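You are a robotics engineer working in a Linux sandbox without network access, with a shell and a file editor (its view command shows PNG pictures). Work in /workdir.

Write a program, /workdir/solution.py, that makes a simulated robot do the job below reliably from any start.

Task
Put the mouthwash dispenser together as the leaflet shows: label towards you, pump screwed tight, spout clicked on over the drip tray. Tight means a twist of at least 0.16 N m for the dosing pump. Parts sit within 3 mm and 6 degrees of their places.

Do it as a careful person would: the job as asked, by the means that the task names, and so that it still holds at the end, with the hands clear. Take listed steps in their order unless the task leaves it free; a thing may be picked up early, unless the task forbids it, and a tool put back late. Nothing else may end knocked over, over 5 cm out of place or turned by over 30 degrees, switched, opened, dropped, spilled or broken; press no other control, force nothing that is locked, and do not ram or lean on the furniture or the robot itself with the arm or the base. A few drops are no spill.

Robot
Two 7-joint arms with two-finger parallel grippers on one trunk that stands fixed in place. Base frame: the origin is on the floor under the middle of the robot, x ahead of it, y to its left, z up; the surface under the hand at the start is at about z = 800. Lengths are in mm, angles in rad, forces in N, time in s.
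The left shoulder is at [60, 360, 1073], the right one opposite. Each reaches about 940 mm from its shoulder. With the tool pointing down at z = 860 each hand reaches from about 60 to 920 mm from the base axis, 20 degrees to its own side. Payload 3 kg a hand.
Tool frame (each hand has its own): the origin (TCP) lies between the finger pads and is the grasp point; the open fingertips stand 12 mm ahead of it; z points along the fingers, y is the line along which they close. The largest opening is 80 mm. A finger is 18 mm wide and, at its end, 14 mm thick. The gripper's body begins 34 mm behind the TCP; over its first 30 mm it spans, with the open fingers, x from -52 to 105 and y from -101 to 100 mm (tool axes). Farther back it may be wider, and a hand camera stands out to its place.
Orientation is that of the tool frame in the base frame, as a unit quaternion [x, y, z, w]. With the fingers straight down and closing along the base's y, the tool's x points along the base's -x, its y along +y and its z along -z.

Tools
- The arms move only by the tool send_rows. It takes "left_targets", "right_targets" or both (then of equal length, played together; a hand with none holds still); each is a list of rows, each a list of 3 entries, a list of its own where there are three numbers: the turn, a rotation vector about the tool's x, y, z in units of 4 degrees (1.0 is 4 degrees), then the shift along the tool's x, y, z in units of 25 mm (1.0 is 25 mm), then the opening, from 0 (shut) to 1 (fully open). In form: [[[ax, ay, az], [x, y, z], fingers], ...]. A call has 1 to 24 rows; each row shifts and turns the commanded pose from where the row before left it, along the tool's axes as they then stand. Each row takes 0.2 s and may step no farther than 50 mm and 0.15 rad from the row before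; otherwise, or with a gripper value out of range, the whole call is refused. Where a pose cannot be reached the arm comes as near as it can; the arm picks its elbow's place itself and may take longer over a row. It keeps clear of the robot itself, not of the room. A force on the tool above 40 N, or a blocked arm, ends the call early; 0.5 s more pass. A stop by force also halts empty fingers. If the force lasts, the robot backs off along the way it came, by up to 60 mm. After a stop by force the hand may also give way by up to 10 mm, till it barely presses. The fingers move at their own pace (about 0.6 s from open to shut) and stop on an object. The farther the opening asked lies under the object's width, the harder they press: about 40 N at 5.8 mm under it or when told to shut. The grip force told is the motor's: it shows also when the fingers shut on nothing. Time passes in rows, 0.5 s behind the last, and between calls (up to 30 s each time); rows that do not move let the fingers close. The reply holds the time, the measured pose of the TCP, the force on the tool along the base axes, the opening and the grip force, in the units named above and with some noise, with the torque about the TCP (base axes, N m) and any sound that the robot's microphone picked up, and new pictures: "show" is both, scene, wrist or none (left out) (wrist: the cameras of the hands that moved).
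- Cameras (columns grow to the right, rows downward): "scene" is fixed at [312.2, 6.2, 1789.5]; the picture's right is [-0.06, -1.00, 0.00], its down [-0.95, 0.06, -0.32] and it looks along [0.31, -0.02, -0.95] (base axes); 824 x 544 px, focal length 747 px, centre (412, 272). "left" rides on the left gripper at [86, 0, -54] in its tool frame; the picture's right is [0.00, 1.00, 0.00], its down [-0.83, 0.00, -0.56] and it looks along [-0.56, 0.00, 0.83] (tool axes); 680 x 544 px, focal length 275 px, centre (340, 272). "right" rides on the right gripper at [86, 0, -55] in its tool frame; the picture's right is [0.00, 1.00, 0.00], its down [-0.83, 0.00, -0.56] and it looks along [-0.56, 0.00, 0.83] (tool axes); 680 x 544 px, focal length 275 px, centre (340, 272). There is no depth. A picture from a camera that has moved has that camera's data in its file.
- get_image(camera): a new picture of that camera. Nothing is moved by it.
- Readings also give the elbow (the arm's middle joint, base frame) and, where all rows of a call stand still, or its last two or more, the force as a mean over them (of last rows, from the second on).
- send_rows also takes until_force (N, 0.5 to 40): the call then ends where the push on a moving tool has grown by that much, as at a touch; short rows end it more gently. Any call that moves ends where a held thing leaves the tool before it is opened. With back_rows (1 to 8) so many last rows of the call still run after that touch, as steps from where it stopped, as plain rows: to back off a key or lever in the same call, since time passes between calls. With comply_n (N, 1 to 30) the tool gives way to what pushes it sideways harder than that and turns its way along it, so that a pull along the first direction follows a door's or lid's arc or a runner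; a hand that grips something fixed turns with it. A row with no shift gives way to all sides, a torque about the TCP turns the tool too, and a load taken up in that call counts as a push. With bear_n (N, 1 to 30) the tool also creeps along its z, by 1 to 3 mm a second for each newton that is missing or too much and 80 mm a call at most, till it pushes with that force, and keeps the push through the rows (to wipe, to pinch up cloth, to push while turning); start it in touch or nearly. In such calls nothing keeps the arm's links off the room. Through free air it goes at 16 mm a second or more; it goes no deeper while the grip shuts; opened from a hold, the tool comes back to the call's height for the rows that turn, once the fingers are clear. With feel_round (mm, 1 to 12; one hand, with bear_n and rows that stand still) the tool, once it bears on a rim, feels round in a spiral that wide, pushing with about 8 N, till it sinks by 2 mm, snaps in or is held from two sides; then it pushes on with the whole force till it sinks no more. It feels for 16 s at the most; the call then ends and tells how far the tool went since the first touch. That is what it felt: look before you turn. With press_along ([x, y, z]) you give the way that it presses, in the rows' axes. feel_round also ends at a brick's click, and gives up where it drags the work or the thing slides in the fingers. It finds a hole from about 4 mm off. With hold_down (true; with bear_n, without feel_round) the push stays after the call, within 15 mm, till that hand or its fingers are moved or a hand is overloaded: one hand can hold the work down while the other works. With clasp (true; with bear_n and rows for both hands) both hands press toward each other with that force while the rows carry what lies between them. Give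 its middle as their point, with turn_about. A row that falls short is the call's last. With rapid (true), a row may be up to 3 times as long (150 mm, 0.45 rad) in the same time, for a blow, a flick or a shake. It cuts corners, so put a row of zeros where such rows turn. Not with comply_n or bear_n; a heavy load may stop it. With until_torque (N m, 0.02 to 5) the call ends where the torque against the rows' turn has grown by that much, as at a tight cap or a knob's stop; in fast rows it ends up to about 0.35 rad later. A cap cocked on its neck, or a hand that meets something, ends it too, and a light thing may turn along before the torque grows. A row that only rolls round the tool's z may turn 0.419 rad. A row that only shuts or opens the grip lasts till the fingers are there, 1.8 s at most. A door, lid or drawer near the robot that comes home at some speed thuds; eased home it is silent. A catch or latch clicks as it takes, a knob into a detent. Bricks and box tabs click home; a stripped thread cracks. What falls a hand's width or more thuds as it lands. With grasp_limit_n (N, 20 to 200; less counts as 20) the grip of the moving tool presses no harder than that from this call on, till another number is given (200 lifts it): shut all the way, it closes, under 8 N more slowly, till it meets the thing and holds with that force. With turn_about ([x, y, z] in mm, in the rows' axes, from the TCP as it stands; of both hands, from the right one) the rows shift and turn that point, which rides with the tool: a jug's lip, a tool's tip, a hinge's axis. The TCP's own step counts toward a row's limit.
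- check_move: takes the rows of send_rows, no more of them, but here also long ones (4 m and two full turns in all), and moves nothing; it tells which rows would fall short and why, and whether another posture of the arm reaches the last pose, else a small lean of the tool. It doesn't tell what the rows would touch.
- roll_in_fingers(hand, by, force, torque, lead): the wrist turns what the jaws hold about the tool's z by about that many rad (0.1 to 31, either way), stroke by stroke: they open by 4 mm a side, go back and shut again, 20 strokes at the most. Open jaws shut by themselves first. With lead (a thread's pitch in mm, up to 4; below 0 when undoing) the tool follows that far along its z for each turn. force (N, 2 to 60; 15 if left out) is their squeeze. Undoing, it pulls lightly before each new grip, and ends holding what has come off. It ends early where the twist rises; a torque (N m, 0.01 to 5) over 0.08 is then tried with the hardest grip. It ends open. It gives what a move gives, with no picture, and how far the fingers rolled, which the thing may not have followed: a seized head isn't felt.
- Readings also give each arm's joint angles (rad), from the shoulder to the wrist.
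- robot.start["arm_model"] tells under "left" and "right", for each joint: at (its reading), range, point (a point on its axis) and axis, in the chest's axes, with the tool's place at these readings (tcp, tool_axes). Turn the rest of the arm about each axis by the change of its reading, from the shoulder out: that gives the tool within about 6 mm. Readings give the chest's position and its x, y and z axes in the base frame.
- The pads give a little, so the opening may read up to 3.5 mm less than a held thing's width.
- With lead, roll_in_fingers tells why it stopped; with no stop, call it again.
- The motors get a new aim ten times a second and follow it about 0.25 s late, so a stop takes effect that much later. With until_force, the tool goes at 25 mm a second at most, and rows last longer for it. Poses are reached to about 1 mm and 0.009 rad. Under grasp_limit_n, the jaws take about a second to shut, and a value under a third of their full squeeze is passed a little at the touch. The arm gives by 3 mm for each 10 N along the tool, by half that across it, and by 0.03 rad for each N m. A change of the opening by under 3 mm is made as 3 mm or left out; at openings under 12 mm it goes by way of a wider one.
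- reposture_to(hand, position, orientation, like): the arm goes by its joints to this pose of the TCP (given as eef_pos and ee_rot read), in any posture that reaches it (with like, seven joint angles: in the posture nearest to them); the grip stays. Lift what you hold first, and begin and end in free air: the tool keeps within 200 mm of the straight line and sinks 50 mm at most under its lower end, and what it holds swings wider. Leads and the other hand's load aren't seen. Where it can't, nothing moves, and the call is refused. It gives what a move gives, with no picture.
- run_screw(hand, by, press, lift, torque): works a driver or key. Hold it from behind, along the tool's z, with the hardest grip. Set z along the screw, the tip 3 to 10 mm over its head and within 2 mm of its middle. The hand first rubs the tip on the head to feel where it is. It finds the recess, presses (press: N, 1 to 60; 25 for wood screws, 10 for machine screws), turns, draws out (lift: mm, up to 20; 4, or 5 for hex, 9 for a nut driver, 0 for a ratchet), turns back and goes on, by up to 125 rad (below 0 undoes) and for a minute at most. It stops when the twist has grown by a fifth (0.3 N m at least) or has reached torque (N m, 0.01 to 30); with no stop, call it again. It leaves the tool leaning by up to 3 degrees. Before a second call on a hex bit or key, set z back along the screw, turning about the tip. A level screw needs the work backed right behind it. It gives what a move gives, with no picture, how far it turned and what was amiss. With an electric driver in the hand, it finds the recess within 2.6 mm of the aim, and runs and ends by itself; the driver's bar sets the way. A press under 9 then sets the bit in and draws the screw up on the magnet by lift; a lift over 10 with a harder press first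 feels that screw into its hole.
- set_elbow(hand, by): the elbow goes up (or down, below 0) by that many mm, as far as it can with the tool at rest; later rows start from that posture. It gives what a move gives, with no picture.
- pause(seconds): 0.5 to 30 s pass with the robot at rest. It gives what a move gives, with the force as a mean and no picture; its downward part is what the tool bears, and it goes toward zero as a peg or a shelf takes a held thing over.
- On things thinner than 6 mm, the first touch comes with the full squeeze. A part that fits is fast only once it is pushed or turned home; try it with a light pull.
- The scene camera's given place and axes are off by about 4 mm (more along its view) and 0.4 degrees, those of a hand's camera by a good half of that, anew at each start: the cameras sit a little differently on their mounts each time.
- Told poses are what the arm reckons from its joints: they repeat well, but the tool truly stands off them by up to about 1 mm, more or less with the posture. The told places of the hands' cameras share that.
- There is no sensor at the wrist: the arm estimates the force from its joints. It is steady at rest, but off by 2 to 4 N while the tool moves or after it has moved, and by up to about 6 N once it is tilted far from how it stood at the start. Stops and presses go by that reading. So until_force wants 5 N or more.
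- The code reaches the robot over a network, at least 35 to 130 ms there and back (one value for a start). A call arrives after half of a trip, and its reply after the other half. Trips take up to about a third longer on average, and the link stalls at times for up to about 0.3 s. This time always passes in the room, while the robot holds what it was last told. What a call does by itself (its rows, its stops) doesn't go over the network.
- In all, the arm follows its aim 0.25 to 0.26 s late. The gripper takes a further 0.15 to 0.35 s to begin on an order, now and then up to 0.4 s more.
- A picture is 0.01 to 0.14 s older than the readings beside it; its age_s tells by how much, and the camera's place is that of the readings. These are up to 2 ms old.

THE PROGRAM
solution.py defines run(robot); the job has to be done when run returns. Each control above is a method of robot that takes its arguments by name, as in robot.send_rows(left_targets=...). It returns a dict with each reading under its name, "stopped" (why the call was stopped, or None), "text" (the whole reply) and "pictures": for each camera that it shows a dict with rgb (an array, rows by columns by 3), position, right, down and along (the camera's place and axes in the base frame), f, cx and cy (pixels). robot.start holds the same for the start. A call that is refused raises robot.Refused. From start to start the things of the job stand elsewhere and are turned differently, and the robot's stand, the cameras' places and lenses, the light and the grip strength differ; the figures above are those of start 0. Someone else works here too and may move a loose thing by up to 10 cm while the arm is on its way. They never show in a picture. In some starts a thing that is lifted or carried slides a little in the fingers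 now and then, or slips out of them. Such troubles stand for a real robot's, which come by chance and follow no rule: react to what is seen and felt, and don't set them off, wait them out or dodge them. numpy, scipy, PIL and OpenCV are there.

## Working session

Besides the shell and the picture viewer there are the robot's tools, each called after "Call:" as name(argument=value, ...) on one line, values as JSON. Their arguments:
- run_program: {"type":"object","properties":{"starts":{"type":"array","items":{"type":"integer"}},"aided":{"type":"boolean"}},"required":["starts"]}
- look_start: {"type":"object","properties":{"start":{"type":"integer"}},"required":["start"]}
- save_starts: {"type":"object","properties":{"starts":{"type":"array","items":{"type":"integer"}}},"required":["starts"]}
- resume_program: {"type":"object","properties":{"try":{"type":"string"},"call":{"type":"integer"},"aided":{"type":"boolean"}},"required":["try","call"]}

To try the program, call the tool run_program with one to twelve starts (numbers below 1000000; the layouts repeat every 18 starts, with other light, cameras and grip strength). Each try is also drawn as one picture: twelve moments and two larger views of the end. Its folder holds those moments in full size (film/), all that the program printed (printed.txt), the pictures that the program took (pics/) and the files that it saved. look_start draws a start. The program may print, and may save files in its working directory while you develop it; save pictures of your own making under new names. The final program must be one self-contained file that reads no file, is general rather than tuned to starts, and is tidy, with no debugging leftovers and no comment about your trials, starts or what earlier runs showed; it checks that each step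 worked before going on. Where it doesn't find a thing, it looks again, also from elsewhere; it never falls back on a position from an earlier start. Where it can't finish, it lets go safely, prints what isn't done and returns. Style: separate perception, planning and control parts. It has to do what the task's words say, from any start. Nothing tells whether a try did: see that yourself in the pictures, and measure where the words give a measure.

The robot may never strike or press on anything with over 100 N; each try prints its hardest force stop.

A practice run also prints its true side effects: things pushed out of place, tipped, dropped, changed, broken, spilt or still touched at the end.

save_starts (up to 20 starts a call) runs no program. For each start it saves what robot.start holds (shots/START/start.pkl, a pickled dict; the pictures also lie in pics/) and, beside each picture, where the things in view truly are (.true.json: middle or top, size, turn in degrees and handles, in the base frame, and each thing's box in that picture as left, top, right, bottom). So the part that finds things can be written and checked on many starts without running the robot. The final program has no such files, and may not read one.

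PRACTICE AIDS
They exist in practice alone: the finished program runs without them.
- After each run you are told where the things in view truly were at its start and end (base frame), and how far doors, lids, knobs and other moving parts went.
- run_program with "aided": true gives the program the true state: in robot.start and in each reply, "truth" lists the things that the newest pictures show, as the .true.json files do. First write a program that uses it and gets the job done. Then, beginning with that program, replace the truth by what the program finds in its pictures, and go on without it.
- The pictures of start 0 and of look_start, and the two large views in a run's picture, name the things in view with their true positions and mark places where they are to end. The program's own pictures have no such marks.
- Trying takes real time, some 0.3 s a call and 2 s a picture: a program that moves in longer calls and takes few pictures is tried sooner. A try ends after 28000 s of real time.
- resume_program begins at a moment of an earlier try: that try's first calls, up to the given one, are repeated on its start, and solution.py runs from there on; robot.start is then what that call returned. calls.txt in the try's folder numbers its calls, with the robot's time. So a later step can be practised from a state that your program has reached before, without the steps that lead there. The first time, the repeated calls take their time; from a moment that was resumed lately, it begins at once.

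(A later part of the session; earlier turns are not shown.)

```bash
cd /workdir; cat src/d_scene.py
```

```text
# ======================================================================================
# Perception: what is where
# ======================================================================================

TABLE_HEIGHT = 800.0
WORK_AREA = np.array([270, 430])     # half sizes, round the board's middle
SPARE_SPOTS = [(-215, -110), (-215, 110), (-45, 205)]     # on and by the board, in its frame
MEETING_SPOTS = [(-120, y, z) for y in (-140, 0, 140) for z in (110, 160, 220)]
NEAR = 280.0                         # from this far a camera shows a part well
CERTAIN, CONVINCING, DOUBTFUL = 0.65, 0.45, 0.33   # agreements: no need to search on, found, and gone if under

# How high over its seat a part may stand and count as set in; the spout sinks further as it clicks.
SEATED_WITHIN = {TRAY: 2.2, GRATE: 2.5, BOTTLE: 2.5, PUMP: 2.5, SPOUT: 4.0}

# How far a fit may move a thing: mm along x, y, z and rad about them. IN_JAWS is in the tool's axes.
WIDE = (8, 8, 8, 0.3, 0.3, 0.3)
LOOSE = (6, 6, 5, 0.2, 0.2, 0.2)
LEVEL = (20, 20, 0.4, 0.006, 0.006, 0.1)
IN_JAWS = (4, 1.5, 4, 0.1, 0.15, 0.1)
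SNUG = (0.4, 0.4, 0.4, 0.015, 0.015, 0.015)
SEATED = (0.25, 0.25, 0.25, 0.004, 0.004, 0.01)

# How a thing may have moved in the jaws, the likeliest first: turns (degrees about the tool's axes) and a shift.
SLIDES = [(lattice((0, 10, 0), 2.5), 7), (lattice((9, 3, 9), 3), 2), (lattice((0, 10, 0), 5), 44),
          (lattice((0, 60, 0), 5), 20), (lattice((36, 24, 36), 12), 6)]


def mosaic(maps, unseen=0.0):
    """The weighted mean of (map, weight) pairs from several views."""
    values, weights = np.array(maps).transpose(1, 0, 2, 3)
    return (np.sum(values * weights, 0) + 0.04 * unseen) / (np.sum(weights, 0) + 0.04)


def canonical(kind, T):
    """Of the poses that look the same, a round thing's with its y level and a square one's with the least yaw."""
    if kind.symmetry == 0 and tilt_of(T) > 30 * DEG:
        across = unit(np.cross(Z, T[:3, 2]))
        return pose(T[:3, 3], np.c_[np.cross(across, T[:3, 2]), across, T[:3, 2]])
    return T


@dataclass
class Sighting:
    pose: np.ndarray
    agreement: float
    weight: float         # grows with the length of the edges that agree


class Scene:
    """Where the things of the job are, kept up to date from every new view."""

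    def __init__(self):
        self.poses = {}                # a thing that is held or was never seen has none
        self.missing = {kind: [] for kind in (STAND, *PARTS)}   # things to be found, with the views since they went
        self.seated = {}               # for each part that is in its seat, its pose in the frame of what it sits on
        self.faces = np.zeros((4, 2))  # for each side of the bottle: how much of it looked pale, and how much was seen

    @property
    def board(self):
        return self.poses[BOARD]

    def obstacles(self, but=None):
        boxes = SURROUNDINGS.at(self.board)
        for kind, T in self.poses.items():
            if kind is not but and not (but is STAND and kind in self.seated):
                boxes += kind.boxes.at(T)
        return boxes

    def knows(self, kind):
        """Whether a thing's pose can be relied on; the seated parts go with the stand."""
        return kind in self.poses and kind not in self.missing and not (STAND in self.missing and kind in self.seated)

    def covers(self, but):
        things = [(kind.shape, self.poses[kind]) for kind in (STAND, *PARTS) if kind is not but and self.knows(kind)]
        return [(HOLDER, self.board), (LEAFLET, self.board), *things]

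    def floor(self, places):
        on_board = (np.abs(carry(inverse(self.board), places)[..., :2]) < BOARD_HALF).all(-1)
        return self.board[2, 3] + BOARD_TOP * on_board

    def clearest(self, kind, T, views, count=4):
        """The views that would show the most of a thing at this pose."""
        shown = [view.edges(kind.shape, T, self.covers(kind)).lengths.sum() for view in views]
        return [views[k] for k in np.argsort(shown)[::-1][:count] if shown[k] > 60]

    def find_board(self, views):
        ground = level_grid((700, 0), (450, 650), 5.0, TABLE_HEIGHT + BOARD_TOP)
        flat = mosaic([from_above(view, BOARD.colour, ground) for view in views], unseen=0.5)
        response, yaws = likeness(flat, blob_filter(footprint(BOARD, 5.0), 2), np.arange(-60, 61, 4) * DEG)
        guesses = []
        for cell in peaks(response, ground, 2):
            poses = [upright((*ground[cell][:2], TABLE_HEIGHT), yaws[cell] + a * DEG) for a in range(-4, 5)]
            guesses += search(BOARD.shape, poses, lattice((25, 25, 0), 5), views, grain=3, count=1)
        if not guesses:
            return False
        T, score = best_fit(BOARD, guesses, views, (10, 10, 3, 0.003, 0.003, 0.05))
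        if score > 0.25:
            self.poses[BOARD] = T
        return BOARD in self.poses

    def calibrate(self, views):
        """Finds how the cameras are turned on the hands, from views of the board and the stand from many sides."""
        leeway = (10, 10, 3, 0.002, 0.002, 0.05)
        board = fit(BOARD.shape, self.board, views, leeway, spreads=(6, 4, 3, 2))
        stand = upright(self.poses[STAND][:3, 3], yaw_of(self.poses[STAND]))
        stand = search(STAND.shape, [stand], lattice((4, 4, 4), 1.0), views, count=1)[0]
        self.poses[BOARD], self.poses[STAND] = fit_with_lenses((BOARD.shape, STAND.shape), (board, stand), views, leeway)

    def proposals(self, kind, views):
        """Places in the work area that look like the thing from above, the likeliest first."""
        cell = 1.0 if kind.slots else 2.0
        lying = resting(kind, kind.rests[0], self.board[:3, 3], self.board[2, 3] + BOARD_TOP)
        height = carry(lying, kind.slots[0][0] if kind.slots else kind.shape.middle)[2]
        ground = level_grid(self.board[:2, 3], WORK_AREA, cell, height)
        maps = [from_above(view, kind.colour, ground, self.covers(kind)) for view in views]
        image, yaws = footprint(kind, cell), np.arange(0, 360 / max(kind.symmetry, 1), 8) * DEG
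        if kind.colour == "pale":
            outline, slack = contrast(image, 2), np.ones((int(14 / cell),) * 2)
            outline /= np.abs(outline).sum()
            yaws = yaws[yaws < np.pi] if kind.slots else yaws
            response = mosaic([(cv2.dilate(likeness(np.tanh(contrast(flat, 2) / 0.04) * (seen > 0), outline, yaws)[0],
                                           slack), seen) for flat, seen in maps])
            response = cv2.GaussianBlur(response, (0, 0), 3 / cell)
        else:
            response = likeness(mosaic(maps), blob_filter(image, 6), yaws)[0]
        probes = np.tile(np.eye(4), (60 * 90, 1, 1))
        probes[:, :3, 3] = cv2.resize(ground, (60, 90)).reshape(-1, 3)
        probes[:, 2, 3] = self.board[2, 3] + 22
        free = Boxes.spanning((-np.ones(3), np.ones(3))).at(probes).gap(self.obstacles(kind), 2) > 1
        response *= cv2.resize(free.reshape(90, 60).astype(np.float32), response.shape[::-1]) ** 2
        return [ground[cell] for cell in peaks(response, ground, 4)]

    def sighting(self, kind, guesses, views):
        """The best of these guesses, fitted; it counts for less if it hovers, is sunk into something or shows little."""
        views, covers = self.clearest(kind, guesses[0], views), self.covers(kind)
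        if not views:
            return Sighting(guesses[0], 0.0, 0.0)
        T, score = best_fit(kind, guesses, views, LOOSE, covers)
        if not self.sits(kind, T):
            score -= 0.04 * max(abs(kind.boxes.at(T).gap(self.obstacles(kind))[0]) - 3.5, 0)
        length = np.mean([view.edges(kind.shape, T, covers).spans.sum() for view in views])
        usual = kind.shape.lengths[kind.shape.showing(kind.shape.middle + (60, 40, 200) @ kind.rests[0])].sum()
        score *= min(length / (0.45 * usual), 1)
        return Sighting(T, score, (score - DOUBTFUL) * length)

    def let_down(self, kind, rots, place, reach):
        """For a thing turned in each of these ways: a pose at the place, and shifts that lay it on what is about."""
        half, cell = reach + kind.shape.radius + 3, 1.5
        heights = self.obstacles(kind).tops(level_grid(place[:2], (half, half), cell, 0)[..., :2])
        spots, poses, shifts = lattice((reach, reach, 0), 3), [], []
        for rot in rots:
            T = resting(kind, rot, place, 0)
            points = carry(T, kind.shape.points[::len(kind.shape.points) // 150 + 1])
            cells = ((points[:, :2] + spots[:, None, :2] - place[:2] + half) / cell + 0.5).astype(int)
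            lifts = (heights[cells[..., 1], cells[..., 0]] - points[:, 2]).max(1)
            poses.append(shifted(T, Z * np.median(lifts)))
            shifts.append(spots + Z * np.clip(lifts - np.median(lifts), -70, 70)[:, None])
        return poses, np.array(shifts)

    def examine(self, kind, place, rests, views):
        """The best sighting of a thing that lies near a place in about one of these ways."""
        rots = [turn(Z * yaw * DEG) @ rest for rest in rests
                for yaw in range(0, 360 // max(kind.symmetry * (abs(rest[2, 2]) > 0.999), 1), 12)]
        poses, shifts = self.let_down(kind, rots, place, 0.45 * kind.shape.radius + 15)
        near, covers = self.clearest(kind, poses[0], views, 3), self.covers(kind)
        if not near:
            return Sighting(poses[0], 0.0, 0.0)
        guesses = [fit(kind.shape, T, near, WIDE, covers, spreads=(6, 5, 4, 3, 2, 1.5))
                   for T in search(kind.shape, poses, shifts, near, covers, 1.5, min(6 + 6 * len(rests), 120), 6)]
        guesses.sort(key=lambda T: -(agreement(kind, T, near, covers) or 0))
        return self.sighting(kind, guesses[:4], views)

    def sightings(self, kind, views):
        """Ever more thorough searches: in its seat, lying as usual, lying in another way, leaning on something."""
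        places, found = self.proposals(kind, views), []
        if kind in self.poses:
            places.insert(0, carry(self.poses[kind], kind.shape.middle))
        if self.can_seat(kind):
            places += [carry(self.poses[STAND], SEATS[part][1]) for part in (TRAY, BOTTLE)]
            yield self.sighting(kind, self.seats(kind)[:1], views)
        views = [view.discounting([(BOARD.shape, self.board), *self.covers(kind)]) for view in views]
        for rests in filter(None, (kind.rests[:1], kind.rests[1:])):
            for place in places:
                found.append(self.examine(kind, place, rests, views))
                yield found[-1]
        if kind in self.poses and kind in PARTS:
            middle = carry(max(found, key=lambda sighting: sighting.weight).pose, kind.shape.middle)
            for place in [middle, places[0]][:1 + (np.linalg.norm((middle - places[0])[:2]) > 15)]:
                yield self.examine(kind, place, attitudes(kind, 24 * DEG), views)

    def find(self, kind):
        """Searches the views for a missing thing; a doubtful sighting is kept as a place to look at."""
        views, found = self.missing[kind][-8:], []
        for sighting in self.sightings(kind, views):
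            found.append(sighting)
            if sighting.agreement > CERTAIN:
                break
        best = max(found, key=lambda sighting: sighting.weight, default=None)
        if best is None or best.agreement < DOUBTFUL:
            return False
        middle = carry(best.pose, kind.shape.middle)
        if len(kind.rests) > 1:
            best = max(best, self.examine(kind, middle, kind.rests[1:], views), key=lambda sighting: sighting.weight)
        close = sum(np.linalg.norm(view.camera[:3, 3] - middle) < NEAR for view in views)
        if best.agreement < (CONVINCING if close > 2 else CERTAIN):
            self.poses[kind] = canonical(kind, best.pose)
            return False
        self.put(kind, best.pose)
        if kind is STAND:
            self.confirm(views)
        if kind is BOTTLE:
            self.faces[:] = 0
            for view in views:
                self.read_label(view)
        return True

    def put(self, kind, T):
        """Notes a thing's pose, and with it those of the parts that sit on it."""
        self.poses[kind] = canonical(kind, T)
        self.missing.pop(kind, None)
        for part, on_parent in self.seated.items():
            if SEATS[part][0] is kind:
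                self.put(part, T @ on_parent)

    def lose(self, kind, views=()):
        """Marks a thing as missing, and with a part those that sit on it; their last poses are still kept clear of."""
        self.missing[kind] = list(views)
        self.seated.pop(kind, None)
        for part in [part for part in self.seated if SEATS[part][0] is kind is not STAND]:
            self.lose(part, views)

    def observe(self, view):
        for views in self.missing.values():
            views.append(view)
        for kind in (STAND, *PARTS):
            if self.knows(kind):
                self.track(kind, view)
        if self.knows(BOTTLE):
            self.read_label(view)

    def shown(self, kind, view):
        """The share of a thing's edges that a view shows from near by."""
        T, eye = self.poses[kind], view.camera[:3, 3]
        if np.linalg.norm(carry(T, kind.shape.middle) - eye) > NEAR:
            return 0.0
        facing = kind.shape.showing(carry(inverse(T), eye))
        return len(view.edges(kind.shape, T, self.covers(kind)).points) / max(len(facing), 1)

    def track(self, kind, view):
        """Refines a thing's pose by a new view, or notices that it has gone."""
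        fixed = kind is STAND or kind in self.seated
        if self.shown(kind, view) < (0.25 if fixed else 0.6):
            return
        T, score = refit(kind, self.poses[kind], view, *((SEATED, LEVEL) if fixed else (SNUG, LOOSE)),
                         self.covers(kind))
        moved = np.linalg.norm(carry(T, kind.shape.middle) - carry(self.poses[kind], kind.shape.middle))
        if score >= DOUBTFUL and moved < (2 if kind in self.seated else 9):
            self.put(kind, T)
        elif kind not in self.seated:
            self.lose(kind, [view])

    def confirm(self, views):
        """Checks the seated parts against fresh views; one that they don't bear out is counted missing."""
        for kind in PARTS:
            if kind in self.seated and (agreement(kind, self.poses[kind], views, self.covers(kind)) or 1) < DOUBTFUL:
                self.lose(kind, views)

    def in_jaws(self, kind, expected, view):
        """A held thing's pose in the tool frame, or None if the view doesn't show it there."""
        axes, covers = view.tool[:3, :3], self.covers(kind)
        T, score = refit(kind, view.tool @ expected, view, SNUG, IN_JAWS, covers, axes)
        for turns, reach in SLIDES:
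            if score < CERTAIN:
                poses = [view.tool @ pose(rot=turn(vector * DEG)) @ inverse(view.tool) @ T for vector in turns]
                shifts = lattice((reach, 0, reach), np.clip(reach / 8, 1, 2), axes)
                guesses = search(kind.shape, poses, shifts, [view], covers, 0.7, 3, 4.0)
                rival = best_fit(kind, guesses, [view], IN_JAWS, covers, axes)
                if rival[1] > score + 0.06:
                    T, score = rival
        distance, angle = apart(T, view.tool @ expected)
        needed = DOUBTFUL if distance < 8 and angle < 8 * DEG else (CONVINCING + CERTAIN) / 2
        return inverse(view.tool) @ T if score > needed else None

    def read_label(self, view):
        """Notes which sides of the bottle look pale, and turns its pose to have the likeliest for the label at -x."""
        for k in range(4):
            T = self.poses[BOTTLE] @ upright((0, 0, 0), k * np.pi / 2)
            points = carry(T, LABEL)
            facing = np.dot(unit(points.mean(0) - view.camera[:3, 3]), T[:3, 0])
            columns, rows = view.project(points[view.sees(points, self.covers(BOTTLE))])[0].round().astype(int).T
            if facing > 0.25:
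                self.faces[k] += facing * np.array([np.sum(view.features[rows, columns, 1] > -0.25), len(rows)])
        k = np.argmax((self.faces[:, 0] + 1) / (self.faces[:, 1] + 3))
        if k:
            self.seated.pop(BOTTLE, None)
            self.poses[BOTTLE] = self.poses[BOTTLE] @ upright((0, 0, 0), k * np.pi / 2)
            self.faces = np.roll(self.faces, -k, axis=0)

    def knows_label(self):
        """Whether the label has been seen, or else all the three bare sides."""
        pale, seen = self.faces.T
        share = np.where(seen > 4, pale / np.maximum(seen, 1), np.nan)
        return np.sum(share > 0.5) == 1 or np.sum(share < 0.25) == 3

    def seats(self, kind):
        """The poses in which a part may be set into the dispenser; the pump's are before it is screwed down."""
        parent, offset = SEATS[kind]
        place, yaw = carry(self.poses[parent], offset), yaw_of(self.poses[STAND])
        if kind is GRATE:
            yaw += wrap(yaw_of(self.poses[TRAY]) - yaw, np.pi / 2)
        turns = {TRAY: range(0, 360, 90), PUMP: range(0, 360, 15), SPOUT: [-90]}.get(kind, [0])
        return [upright(place + Z * THREAD_LENGTH * (kind is PUMP), yaw + a * DEG) for a in turns]

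    def off_seat(self, kind, T):
        """How far a pose is from the part's seat: sideways, upwards, and the angle."""
        seat = min(self.seats(kind), key=lambda seat: apart(seat, T)[1])
        offset = carry(T, kind.shape.middle) - carry(seat, kind.shape.middle)
        return np.linalg.norm(offset[:2]), offset[2], apart(seat, T)[1] if kind.symmetry else tilt_of(T)

    def can_seat(self, kind):
        """Whether what a part sits on is in its place."""
        return kind in SEATS and STAND not in self.missing and SEATS[kind][0] in (STAND, *self.seated)

    def sits(self, kind, T):
        if not self.can_seat(kind):
            return False
        sideways, upwards, angle = self.off_seat(kind, T)
        return sideways < 3.5 and -THREAD_LENGTH - 4 < upwards < SEATED_WITHIN[kind] and angle < 4.5 * DEG

    def accept(self, kind, sunk=0.0):
        """Counts a part as seated from now on, this far under where it is set in."""
        seat = min(self.seats(kind), key=lambda seat: apart(seat, self.poses[kind])[1])
        if kind is SPOUT:
            seat = upright(seat[:3, 3], yaw_of(self.poses[kind]))
        self.seated[kind] = inverse(self.poses[SEATS[kind][0]]) @ shifted(seat, -Z * sunk)

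    def dropped(self, kind, T):
        """Where a thing that falls from this pose is to be looked for."""
        return self.let_down(kind, [T[:3, :3] if kind.symmetry else kind.rests[0]], carry(T, kind.shape.middle), 0)[0][0]

    def spare_places(self, kind, rests, yaws=range(0, 360, 30)):
        """Poses in which a part could be left lying in one of these ways, well clear of everything."""
        places, obstacles = carry(self.board, [(*spot, 0) for spot in SPARE_SPOTS]), self.obstacles(kind)
        poses = np.array([resting(kind, tipped(Z, yaw) @ rest, place, self.floor(place))
                          for place in places for rest in rests for yaw in yaws])
        low, high = (kind.boxes.at(pose(Z * rise) @ poses).gap(obstacles) for rise in (0, 30))
        return list(poses[(low > -4) & (high > 24)])
```

```bash
cd /workdir; cat src/e_planning.py
```

```text
# ======================================================================================
# Planning: reach, grips, destinations and routes
# ======================================================================================

DOWN = np.diag([-1.0, 1.0, -1.0])
ROW_SHIFT, ROW_TURN = 32.0, 0.14
JAW_ROOM = 10.0           # how much wider than a thing the jaws stand on their way to it
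MOST_LEAN = 66 * DEG      # at the table; in free air a hand may lie level
REGRIP_COST = 9.0


def pointing_down(position, yaw=0.0, lean=0.0):
    """A tool pose; a positive lean turns the fingers towards the camera's side."""
    return pose(position, turn(Z * yaw) @ turn(Y * lean) @ DOWN)


def drawn_back(T, distance):
    return T @ pose((0, 0, -distance))


def heading(T):
    """The turn of a tool about the vertical, whatever its lean."""
    return np.arctan2(-T[..., 1, 0] - T[..., 0, 1], T[..., 1, 1] - T[..., 0, 0])


class Arm:
    """An arm's kinematics, from the robot's own model of it."""

    def __init__(self, hand, start):
        model = start["arm_model"][hand]
        chest = pose(start["chest position"], np.array(start["chest axes"], float).T)
        self.hand, self.side = hand, 1 if hand == "left" else -1
        self.at, self.limits = np.array(model["at"], float), np.array(model["range"], float)
        self.limits[3, 0] = 0.65  # an elbow straighter than this is at full stretch
        self.points, self.axes = carry(chest, model["point"]), unit(model["axis"]) @ chest[:3, :3].T
        self.tool = chest @ pose(model["tcp"], Rotation.from_matrix(np.array(model["tool_axes"]).T).as_matrix())
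        self.home = pointing_down((self.points[0, 0] + 330, self.points[0, 1] * 1.1, 1100), -self.side * 30 * DEG)

    def forward(self, angles):
        """Tool poses, joint points and joint axes for rows of joint angles."""
        T, points, axes = np.tile(np.eye(4), (len(angles), 1, 1)), [], []
        for point, axis, change in zip(self.points, self.axes, (angles - self.at).T):
            points.append(T[:, :3, :3] @ point + T[:, :3, 3])
            axes.append(T[:, :3, :3] @ axis)
            joint = np.tile(np.eye(4), (len(angles), 1, 1))
            joint[:, :3, :3] = Rotation.from_rotvec(change[:, None] * axis).as_matrix()
            joint[:, :3, 3] = point - joint[:, :3, :3] @ point
            T = T @ joint
        return T @ self.tool, np.stack(points, 1), np.stack(axes, 1)

    def bearing(self, T):
        offset = T[..., :2, 3] - self.points[0, :2]
        return np.arctan2(offset[..., 1], offset[..., 0])

    def plain_heading(self, T, last_joint):
        """The heading, in whole turns, that a tool pointing straight down at this place would have."""
        return (heading(self.tool) + self.bearing(T) - self.bearing(self.tool)
                + np.sign(self.axes[6, 2]) * (last_joint - self.at[6]))

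    def winding(self, T, last_joint):
        """The tool's heading counted in whole turns, as the last joint makes it."""
        plain = self.plain_heading(T, last_joint)
        return plain + wrap(heading(T) - plain)

    def solve(self, tools):
        """Joint angles with the elbow up for tool poses, and which of these poses they reach."""
        angles = np.tile([0, 0.3, 0, 1.8, 0, 1.0, self.limits[6].mean()], (len(tools), 1))
        angles[:, 0] = np.sign(self.axes[0, 2]) * self.bearing(tools)
        angles[:, 6] += np.sign(self.axes[6, 2]) * wrap(heading(tools) - self.plain_heading(tools, angles[:, 6]))
        for _ in range(22):
            reached, points, axes = self.forward(angles)
            miss = np.c_[(tools[:, :3, 3] - reached[:, :3, 3]) / 400,
                         turn_vector(tools[:, :3, :3] @ reached[:, :3, :3].transpose(0, 2, 1))]
            rates = np.concatenate([np.cross(axes, reached[:, None, :3, 3] - points) / 400, axes], 2)
            drift = np.zeros_like(angles)
            drift[:, 2] = -0.5 * angles[:, 2]
            spread = rates.transpose(0, 2, 1)
            step = drift + (rates @ np.linalg.solve(spread @ rates + 1e-3 * np.eye(6),
                                                    miss[..., None] - spread @ drift[..., None]))[..., 0]
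            step *= np.minimum(1, 0.4 / (np.abs(step).max(1, keepdims=True) + 1e-9))
            angles = np.clip(angles + step, *self.limits.T)
        return angles, np.abs(miss).max(1) < 0.005

    def strain(self, tools, obstacles):
        """The cost of holding the tool at these poses; endless where the arm can't or would touch something."""
        if not len(tools):
            return np.zeros(0)
        angles, reached = self.solve(tools)
        room = np.minimum(angles - self.limits[:, 0], self.limits[:, 1] - angles)
        _, points, axes = self.forward(angles)
        wrist, forearm, across = points[:, 5], points[:, 3] - points[:, 5], axes[:, 5]
        centres = np.stack([wrist + share * forearm + side * across
                            for share, side in ((0, 0), (0, 75), (0, -75), (0.3, 55), (0.3, -55), (0.6, 0))], 1)
        links = Boxes(centres, np.tile(np.eye(3), (*centres.shape[:2], 1, 1)), np.full((6, 3), 52.0))
        fine = reached & (room.min(1) > 0.1) & (links.gap(obstacles) > 8)
        return np.where(fine, np.sum((np.maximum(0.4 - room, 0) / 0.2) ** 2, 1), np.inf)


@dataclass(eq=False)
class Grip:
    tool: np.ndarray      # the tool's pose in the thing's frame
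    width: float
    cost: float = 0.0

    @property
    def opening(self):
        return min(self.width + JAW_ROOM, FULL_OPENING)

    def seats(self, kind):
        """Whether it is firm enough to seat the thing with."""
        return self.width > 20 or kind not in (PUMP, SPOUT)

    def boxes(self, back=0):
        """The open hand, this far before the grip."""
        return (HAND_BOXES + finger_boxes(self.opening)).at(drawn_back(self.tool, back))


def pinches(spots, yaws, leans, width, cost=0.0, frame=np.eye(4)):
    """Grips from above whose fingertips reach down to the given spots, at each yaw and lean (degrees)."""
    grips = []
    for spot, yaw, lean in itertools.product(spots, np.array(yaws) * DEG, np.array(leans) * DEG):
        fingertip_depth = 12 * np.cos(lean) + 9 * abs(np.sin(lean))
        grips.append(Grip(frame @ pointing_down(spot + fingertip_depth * Z, yaw, lean), width, cost + abs(lean)))
    return grips


def usual_grips():
    square, both = (0, 90, 180, 270), (0, 180)
    slight, wide = (0, -12, 12, -24, 24), (0, -12, 12, -24, 24, -36, 36, -48, 48)

    tray = pinches([(0, 0, 10)], square, wide, 55.5)
    for yaw in square:
        tray += pinches([(0, 26.4, 8)], both, slight, 3, 4, upright((0, 0, 0), yaw * DEG))

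    grate = pinches([(20.9, 0, 8.8)], (90, 270), wide, 2.6) + pinches([(20.9, 0, 8.8)], both, wide, 24, 4)

    bottle = [Grip(pointing_down((0, 0, 84 - 24 * (lean / 90) ** 2), yaw * DEG, lean * DEG), 51.5)
              for yaw in square for lean in range(-90, 91, 15)]
    bottle += pinches([(0, 0, 98)], range(0, 360, 30), (0, -20, 20), 26.5, 2)

    pump = [Grip(drawn_back(pointing_down((0, 0, 96.5), (half_turn + roll) * DEG, sign * slant * DEG), back), 35.4,
                 abs(roll) / 10 + (sign > 0) * 0.5 + (back - 2) / 4)
            for half_turn, sign in ((0, -1), (180, 1)) for slant in range(30, 121, 10)
            for roll, back in ((0, 2), (0, 7), (12, 7), (-12, 7))]
    for roll in (0, -15, 15):
        lying = pose(rot=tipped(Z, roll) @ tipped(Y, -90))
        for half_turn, sign in ((0, 1), (180, -1)):
            pump += pinches([(72, 0, -7)], [half_turn], sign * np.array([20, 5, -10, -25, -40]), 16.2, 5, lying)
        pump += pinches([(40, 0, -5), (22, 0, -4)], both, wide, 5.2, 8, lying)

    fan = [half_turn + yaw for half_turn in both for yaw in (0, -19, 19, -38, 38)]
    spout = pinches([(0, 0, 5)], fan, slight, 29.5) + pinches([(0, 0, 10)], fan, wide, 29.5, 1)
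    for grip in spout:
        grip.cost += 2 * abs(grip.tool[0, 1])
    spout += pinches([(32, 0, 9), (45, 0, 10), (58, 0, 10.5)], both, wide, 10.2, 6)
    return {TRAY: tray, GRATE: grate, BOTTLE: bottle, PUMP: pump, SPOUT: spout}


def all_round(kind, spots, lines, width, backs=(0, 5, 9)):
    """Grips that close along one of these lines through one of these spots, from every side that has room."""
    grips = []
    for spot, line, sign, angle, back in itertools.product(spots, lines, (1, -1), range(0, 360, 15), backs):
        grips.append(Grip(drawn_back(pose(spot, turn_between(Y, sign * line) @ tipped(Y, angle)), back), width,
                          3 + back / 5))
    room = (HAND_BOXES + finger_boxes(grips[0].opening)).at(np.array([grip.tool for grip in grips])).gap(kind.boxes)
    return [grip for grip, gap in zip(grips, room) if gap > 0.5]


def odd_grips():
    """Grips for things that have fallen over."""
    fan = [tipped(Z, yaw) @ Y for yaw in (0, -35, 35)]
    return {
        TRAY: all_round(TRAY, [(0, 0, 11)], (X, Y), 55.5, (4, 10)),
        GRATE: (all_round(GRATE, [(-12, 0, 1.4), (0, 0, 1.4), (12, 0, 1.4)], [Y], 48.8, (2, 8))
                + all_round(GRATE, [(-16, 0, 1.4), (0, 16, 1.4), (0, -16, 1.4)], [Z], 2.8, [0])
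                + all_round(GRATE, [(20.9, 0, 15)], [X], 2.6, (0, 5))),
        BOTTLE: all_round(BOTTLE, [(0, 0, 25), (0, 0, 45), (0, 0, 65)], (X, Y), 51.5, (3, 12)),
        PUMP: (all_round(PUMP, [(0, 0, 96.5)], [Y], 35.4, (2, 7)) + all_round(PUMP, [(0, 0, 76)], [Y], 16.2, (0, 6))
               + all_round(PUMP, [(0, 0, 15), (0, 0, 40)], [Y], 5.2, (0, 6))),
        SPOUT: (all_round(SPOUT, [(0, 0, 15)], fan, 29.5) + all_round(SPOUT, [(0, 0, 11)], [Z], 22, (3, 8))
                + all_round(SPOUT, [(0, 0, 2)], [*fan, X], 16, (0, 5))
                + all_round(SPOUT, [(32, 0, 17), (45, 0, 17), (58, 0, 17)], [Y], 10.2)
                + all_round(SPOUT, [(32, 0, 17), (50, 0, 17)], [tipped(X, 58) @ Y, tipped(X, -58) @ Y], 8.8, (0, 5))
                + all_round(SPOUT, [(32, 0, 17), (50, 0, 17)], [Z], 6, (0, 5)))}


GRIPS, ODD_GRIPS = usual_grips(), odd_grips()


def visit_cost(arm, tools, openings, obstacles, most_lean=MOST_LEAN):
    """The cost of bringing the open hand to each of these poses and away again; endless where it can't be."""
    lean = np.arccos(np.clip(-tools[:, 2, 2], -1, 1))
    cost = np.where(lean < most_lean, (lean / (32 * DEG)) ** 2, np.inf)
    for back in (0, 12, 25, 45, 70):
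        for opening in np.unique(openings):
            k = np.flatnonzero(np.isfinite(cost) & (openings == opening))
            there = drawn_back(tools[k], back)
            body = HAND_BOXES.at(there).gap(obstacles)
            fingers = finger_boxes(opening).at(there).gap(obstacles)
            crowding = (np.maximum(14 - body, 0) / 6) ** 2 + (np.maximum(4 - fingers, 0) / 2.5) ** 2
            cost[k] += np.where((body > 3.5) & (fingers > 0.9), crowding / (1 + back / 10), np.inf)
    for back in (0, 70):
        k = np.flatnonzero(np.isfinite(cost))
        cost[k] += arm.strain(drawn_back(tools[k], back), obstacles) / (1 + back / 70)
    return cost


def cost_table(arm, places, grips, obstacles):
    """The cost of each grip (columns) on a thing at each place (rows)."""
    if not len(places) or not grips:
        return np.full((len(places), len(grips)), np.inf)
    tools = np.array(places)[:, None] @ np.array([grip.tool for grip in grips])
    openings = np.tile([grip.opening for grip in grips], len(places))
    return visit_cost(arm, tools.reshape(-1, 4, 4), openings, obstacles).reshape(len(places), len(grips))


@dataclass(eq=False)
class Hold:
    arm: Arm
    grip: Grip
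    tool: np.ndarray      # the tool's pose in the thing's frame before the jaws shut
    opening: float
    cost: float


# Tighter and skewed ways onto a grip, as (turn of the tool, jaw room); a light thing lines up as the jaws shut.
MAKESHIFTS = [(np.eye(4), 6.0)] + [
    (pose(rot=tipped(X, cant) @ tipped(Z, skew)), JAW_ROOM + 4)
    for cant, skew in ((0, 20), (0, -20), (14, 0), (-14, 0), (14, 14), (14, -14), (-14, 14), (-14, -14))]


def holds_on(kind, T, arms, obstacles):
    """The holds with which a thing can be taken where it lies, the cheapest first."""
    plain, holds = [(np.eye(4), JAW_ROOM)], []
    for grips, ways, penalty in ((GRIPS, plain, 0), (ODD_GRIPS, plain, 0), (GRIPS, MAKESHIFTS, 6),
                                 (ODD_GRIPS, MAKESHIFTS, 6)):
        trials = [(grip, grip.tool @ skew, min(grip.width + room, FULL_OPENING))
                  for grip in grips[kind] for skew, room in ways]
        _, tools, openings = map(np.array, zip(*trials))
        holds += [Hold(arm, *trial, trial[0].cost + cost + penalty) for arm in arms
                  for trial, cost in zip(trials, visit_cost(arm, T @ tools, openings, obstacles)) if np.isfinite(cost)]
        if sum(hold.cost < REGRIP_COST for hold in holds) > 2 and (grips is ODD_GRIPS or lies_as_usual(kind, T)):
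            break
    return sorted(holds, key=lambda hold: hold.cost)


def lies_as_usual(kind, T):
    return angle_between(T[2, :3], kind.rests[0][2]) < 25 * DEG


@dataclass
class Transfer:
    hold: Hold
    cost: float
    goal: np.ndarray = None   # where the thing is put down,
    seating: bool = False     # whether that is its seat,
    taker: Hold = None        # or else how the other hand takes it over


def transfers(kind, holds, seats, spare_places, arms, obstacles):
    """Ways to get a thing onto its seat, the cheapest first; some set it down or hand it over for a new grip."""
    def onward(places, extra, seating):
        found = []
        for arm in arms:
            own = [hold for hold in holds if hold.arm is arm and (hold.grip.seats(kind) or not seating)][:150]
            table = cost_table(arm, places, [hold.grip for hold in own], obstacles) + np.reshape(extra, (-1, 1))
            found += [Transfer(hold, hold.cost + column[k], places[k], seating) for hold, column in zip(own, table.T)
                      for k in np.argsort(column)[:3] if np.isfinite(column[k])]
        return found

    def best(options):
        return min((option.cost for option in options), default=np.inf)

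    options = onward(seats, np.zeros(len(seats)), True)
    if best(options) > REGRIP_COST:
        places, grips = spare_places(kind.rests[:1]), GRIPS[kind]
        own = np.array([grip.cost + 2 * REGRIP_COST * (not grip.seats(kind)) for grip in grips])
        to_seat = [np.minimum(cost_table(arm, seats, grips, obstacles).min(0), 2 * REGRIP_COST) + own for arm in arms]
        good = np.flatnonzero(own < 1.5)
        to_go = np.hstack([cost_table(arm, places, [grips[k] for k in good], obstacles) + costs[good]
                           for arm, costs in zip(arms, to_seat)])
        options += onward(places, np.minimum(to_go.min(1), 2 * REGRIP_COST) + REGRIP_COST, False)
        if best(options) > 2 * REGRIP_COST:
            takers = [Hold(arm, grip, grip.tool, grip.opening, cost)
                      for arm, costs in zip(arms, to_seat) for grip, cost in zip(grips, costs)]
            options += [option for hold in holds[:80] for option in handovers(hold, takers)]
    if not options:
        options = onward(spare_places(kind.rests[1:]), 0, False)
    return sorted(options, key=lambda option: option.cost)


def handovers(hold, takers):
    """The best ways for the other hand to take a held thing over without the two hands touching."""
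    takers = [taker for taker in takers if taker.arm is not hold.arm]
    giver = hold.grip.boxes(0) + hold.grip.boxes(20) + hold.grip.boxes(50)
    gaps = np.full(len(takers), np.inf)
    for opening, back in itertools.product({taker.opening for taker in takers}, (0, 20, 50)):
        k = [k for k, taker in enumerate(takers) if taker.opening == opening]
        tools = drawn_back(np.array([takers[j].tool for j in k]), back)
        gaps[k] = np.minimum(gaps[k], (HAND_BOXES + finger_boxes(opening)).at(tools).gap(giver))
    options = [Transfer(hold, hold.cost + taker.cost + 2 * REGRIP_COST + (max(15 - gap, 0) / 4) ** 2, taker=taker)
               for taker, gap in zip(takers, gaps) if gap > 5]
    return sorted(options, key=lambda option: option.cost)[:4]


def meetings(giver, taker, places, obstacles):
    """Poses of a thing in free air at which one hold can pass it to the other, the best first."""
    rots = Rotation.random(3000, random_state=0).as_matrix()
    awkward = 0
    for hold in (giver, taker):
        along = rots @ hold.tool[:3, 2]
        awkward = awkward + np.sum((along - unit((0.3, -hold.arm.side, -0.6))) ** 2, 1)
    middle = (giver.tool[:3, 3] + taker.tool[:3, 3]) / 2
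    poses = np.array([pose(place - rot @ middle, rot) for place in places for rot in rots[np.argsort(awkward)[:80]]])
    cost = poses[:, 2, 3] / 25
    for hold in (giver, taker):
        cost = cost + visit_cost(hold.arm, poses @ hold.tool, np.full(len(poses), hold.opening), obstacles, 110 * DEG)
    return [poses[k] for k in np.argsort(cost)[:8] if np.isfinite(cost[k])]


def vantages(arm, eye, target, distance, yaw, lean, obstacles):
    """Tool poses from which the camera has the target in clear view, the nearest to the yaw and lean first."""
    sight = eye + distance * tipped(Y, -20) @ Z
    changes = np.array(list(itertools.product(range(-180, 180, 15), range(-30, 31, 10)))) * DEG - (0, lean)
    tools = np.array([pointing_down(target, yaw + a, lean + b) @ pose(-sight) for a, b in changes])
    cost = arm.strain(tools, obstacles) + np.sum((changes / (20 * DEG, 15 * DEG)) ** 2, 1)
    cost[(HAND_BOXES + finger_boxes(FULL_OPENING)).at(tools).gap(obstacles) < 20] = np.inf
    return [(cost[k], tools[k]) for k in np.argsort(cost)[:6] if np.isfinite(cost[k])]


def sweep(A, B, heading_change=None, shift=ROW_SHIFT):
    """Poses one row apart from A (left out) to B; the heading changes the short way unless told otherwise."""
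    def lean_of(T):
        return turn_vector(turn_between(-Z, T[:3, 2]))

    if heading_change is None:
        heading_change = wrap(heading(B) - heading(A))
    lean, lean_change = lean_of(A), lean_of(B) - lean_of(A)
    angle = np.hypot(np.linalg.norm(lean_change), heading_change) * 1.2
    count = int(max(np.linalg.norm(B[:3, 3] - A[:3, 3]) / shift, angle / ROW_TURN)) + 1
    shares = np.arange(1, count + 1)[:, None] / count
    poses = np.tile(np.eye(4), (count, 1, 1))
    poses[:, :3, 3] = A[:3, 3] + shares * (B[:3, 3] - A[:3, 3])
    poses[:, :3, :3] = (Rotation.from_rotvec(lean + shares * lean_change)
                        * Rotation.from_rotvec(Z * (heading(A) + shares * heading_change))).as_matrix() @ DOWN
    return poses


def routes(arm, start, last_joint, goal, boxes, obstacles):
    """Clear ways to a tool pose, the best first; each is a list of legs, (pose to go to, change of heading)."""
    change = arm.winding(goal, arm.solve(goal[None])[0][0, 6]) - arm.winding(start, last_joint)
    ways = []
    for leave, arrive in itertools.product((0, 70), repeat=2):
        a, b = drawn_back(start, leave), drawn_back(goal, arrive)
        ways.append([a, a, b, b, goal])
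        for rise, near, far in itertools.product((0, 25, 50, 90, 140), (0, 90), (0, 90)):
            top = max(a[2, 3], b[2, 3]) + rise
            ways.append([a, shifted(a, (-near, 0, top - a[2, 3])), shifted(b, (-far, 0, top - b[2, 3])), b, goal])
    lengths = [sum(apart(a, b)[0] for a, b in zip([start, *way], way)) for way in ways]
    end_gaps = boxes.at(np.array([start, goal])).gap(obstacles)
    found = []
    for k in np.argsort(lengths):
        if len(found) >= 3 and lengths[k] > min(cost for cost, _ in found):
            break
        steps = [(a, b, angle) for a, b, angle in zip([start, *ways[k]], ways[k], (0, 0, change, 0, 0))
                 if apart(a, b)[0] > 0.01 or angle]
        poses = np.concatenate([start[None], *(sweep(*step, shift=8) for step in steps)])
        gaps = boxes.at(poses).gap(obstacles)
        from_ends = np.linalg.norm(poses[:, None, :3, 3] - (start[:3, 3], goal[:3, 3]), axis=2)
        needed = np.minimum(4, (end_gaps - 1.5 + 0.04 * from_ends).min(1))
        wanted = np.minimum(20, (end_gaps + 0.5 * from_ends).min(1))
        if (gaps >= needed).all() and np.isfinite(arm.strain(poses[from_ends.min(1) > 20][::4], obstacles)).all():
            shortfall = np.maximum(wanted - gaps, 0)
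            found.append((lengths[k] + 20 * shortfall.max() + shortfall.sum(), [step[1:] for step in steps]))
    return [legs for _, legs in sorted(found, key=lambda item: item[0])]
```

```bash
cd /workdir; cat src/f_control.py
```

```text
# ======================================================================================
# Control: one hand's moves, grip and looks
# ======================================================================================

TURN_UNIT, SHIFT_UNIT, MOST_ROWS = 4 * DEG, 25.0, 24
TOUCH = 6.0               # N
STIFFNESS = 1.6           # N for each mm that the hand is told to go into something


class Setback(Exception):
    """A step didn't work out. The scene is looked at again and the step is planned anew."""


class Hand:
    def __init__(self, robot, name):
        self.robot, self.name, self.reply = robot, name, robot.start
        self.arm = Arm(name, robot.start)
        self.lens = Lens(inverse(self.tool) @ camera_pose(robot.start["pictures"][name]))
        self.opening = FULL_OPENING
        self.emptied = False  # whether what the jaws held has left them,
        self.snapped = False  # and whether something has snapped, since they were last worked

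    def reading(self, what):
        return np.array(self.reply[f"{self.name}_{what}"], float)

    @property
    def tool(self):
        return pose(self.reading("eef_pos"), Rotation.from_quat(self.reading("ee_rot")).as_matrix())

    @property
    def width(self):
        return float(self.reading("gripper_width"))

    @property
    def boxes(self):
        return HAND_BOXES + finger_boxes(max(self.width, self.opening))

    def call(self, control, **arguments):
        try:
            return getattr(self.robot, control)(**arguments)
        except self.robot.Refused as refusal:
            raise Setback(f"the robot refused a move: {refusal}") from None

    def rows(self, poses):
        steps = [inverse(A) @ B for A, B in zip([self.tool, *poses], poses)]
        return [[(turn_vector(step[:3, :3]) / TURN_UNIT).tolist(), (step[:3, 3] / SHIFT_UNIT).tolist(),
                 self.opening / FULL_OPENING] for step in steps]

    def send(self, poses, **options):
        """Plays one row for each pose; tells why the hand was stopped, or None."""
        rows = self.rows(poses)
        for first in range(0, len(rows), MOST_ROWS):
            self.reply = self.call("send_rows", **{f"{self.name}_targets": rows[first:first + MOST_ROWS]}, **options)
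            self.snapped |= "snap" in str(self.reply.get("heard"))
            if self.reply["stopped"]:
                self.emptied |= "left the tool" in self.reply["stopped"]
                break
        return self.reply["stopped"]

    def reaches(self, poses):
        """Whether the robot says that the hand can follow these poses."""
        sample = [poses[k] for k in np.unique(np.linspace(0, len(poses) - 1, MOST_ROWS).round().astype(int))]
        return "fall short" not in self.call("check_move", **{f"{self.name}_targets": self.rows(sample)})["text"]

    def path(self, legs, shift=ROW_SHIFT):
        """The poses of a route's rows, with a halt at the end of each leg."""
        poses = [self.tool]
        for goal, heading_change in legs:
            poses += [*sweep(poses[-1], goal, heading_change, shift), goal]
        return poses[1:]

    def follow(self, poses):
        stopped = self.send(poses)
        if stopped:
            raise Setback(f"the {self.name} hand was stopped: {stopped}")
        distance, angle = apart(self.tool, poses[-1])
        if distance > 5 or angle > 3 * DEG:
            raise Setback(f"the {self.name} hand fell short by {distance:.0f} mm")

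    def move(self, goal, shift=12.0):
        self.follow(self.path([(goal, None)], shift))

    def settle(self, goal):
        """Makes up for what a move has left of the way."""
        for _ in range(3):
            distance, angle = apart(self.tool, goal)
            if distance < 0.25 and angle < 0.3 * DEG:
                break
            self.move(goal)

    def feel(self, goal, shift=4.0, force=TOUCH):
        """Moves slowly towards the goal till it touches something; an early touch has to be felt twice."""
        left = np.inf
        while self.send(self.path([(goal, None)], shift), until_force=force) and not self.emptied:
            left, before = apart(self.tool, goal)[0], left
            if left < 5 or left > before - 1.5:
                return True
        return False

    def feel_round(self, width):
        """Bears down and feels round in a spiral for the opening under what it holds."""
        down = self.tool[:3, :3].T @ -Z
        self.send([self.tool] * 2, bear_n=8, feel_round=width, press_along=down.tolist())

    def press(self, most):
        """Pushes straight down, harder and harder, till something snaps; tells whether it did."""
        pushed = 0.0
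        while not self.snapped and self.reading("ft_force")[2] < most and pushed < 1.5 * most / STIFFNESS:
            step = 2.5 if self.reading("ft_force")[2] < 12 else 1.2
            pushed += step
            if self.send([shifted(self.tool, -Z * step)] * 3):
                return self.snapped
        self.send(self.path([(shifted(self.tool, Z * max(self.reading("ft_force")[2], 0) / STIFFNESS), None)], 5))
        return self.snapped

    def screw(self, turns, torque):
        """Rolls what is between the jaws clockwise; tells whether the twist rose to the torque."""
        self.reply = self.call("roll_in_fingers", hand=self.name, by=turns * 2 * np.pi, force=15, torque=torque,
                               lead=THREAD_PITCH)
        self.opening = self.width
        return "torque asked for" in (self.reply["stopped"] or "")

    def jaws(self, opening):
        self.opening = float(np.clip(opening, 0, FULL_OPENING))
        self.send([self.tool])
        self.emptied = self.snapped = False

    def view(self):
        view = View(self.reply["pictures"][self.name], self.reading("eef_pos"), self.width, self.lens)
        if self.lens.quality < 0.75 and self.width > FULL_OPENING - 1:
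            self.lens.calibrate(view, self.width)
        return view

    def look(self):
        self.send([self.tool], show="wrist")
        return self.view()
```

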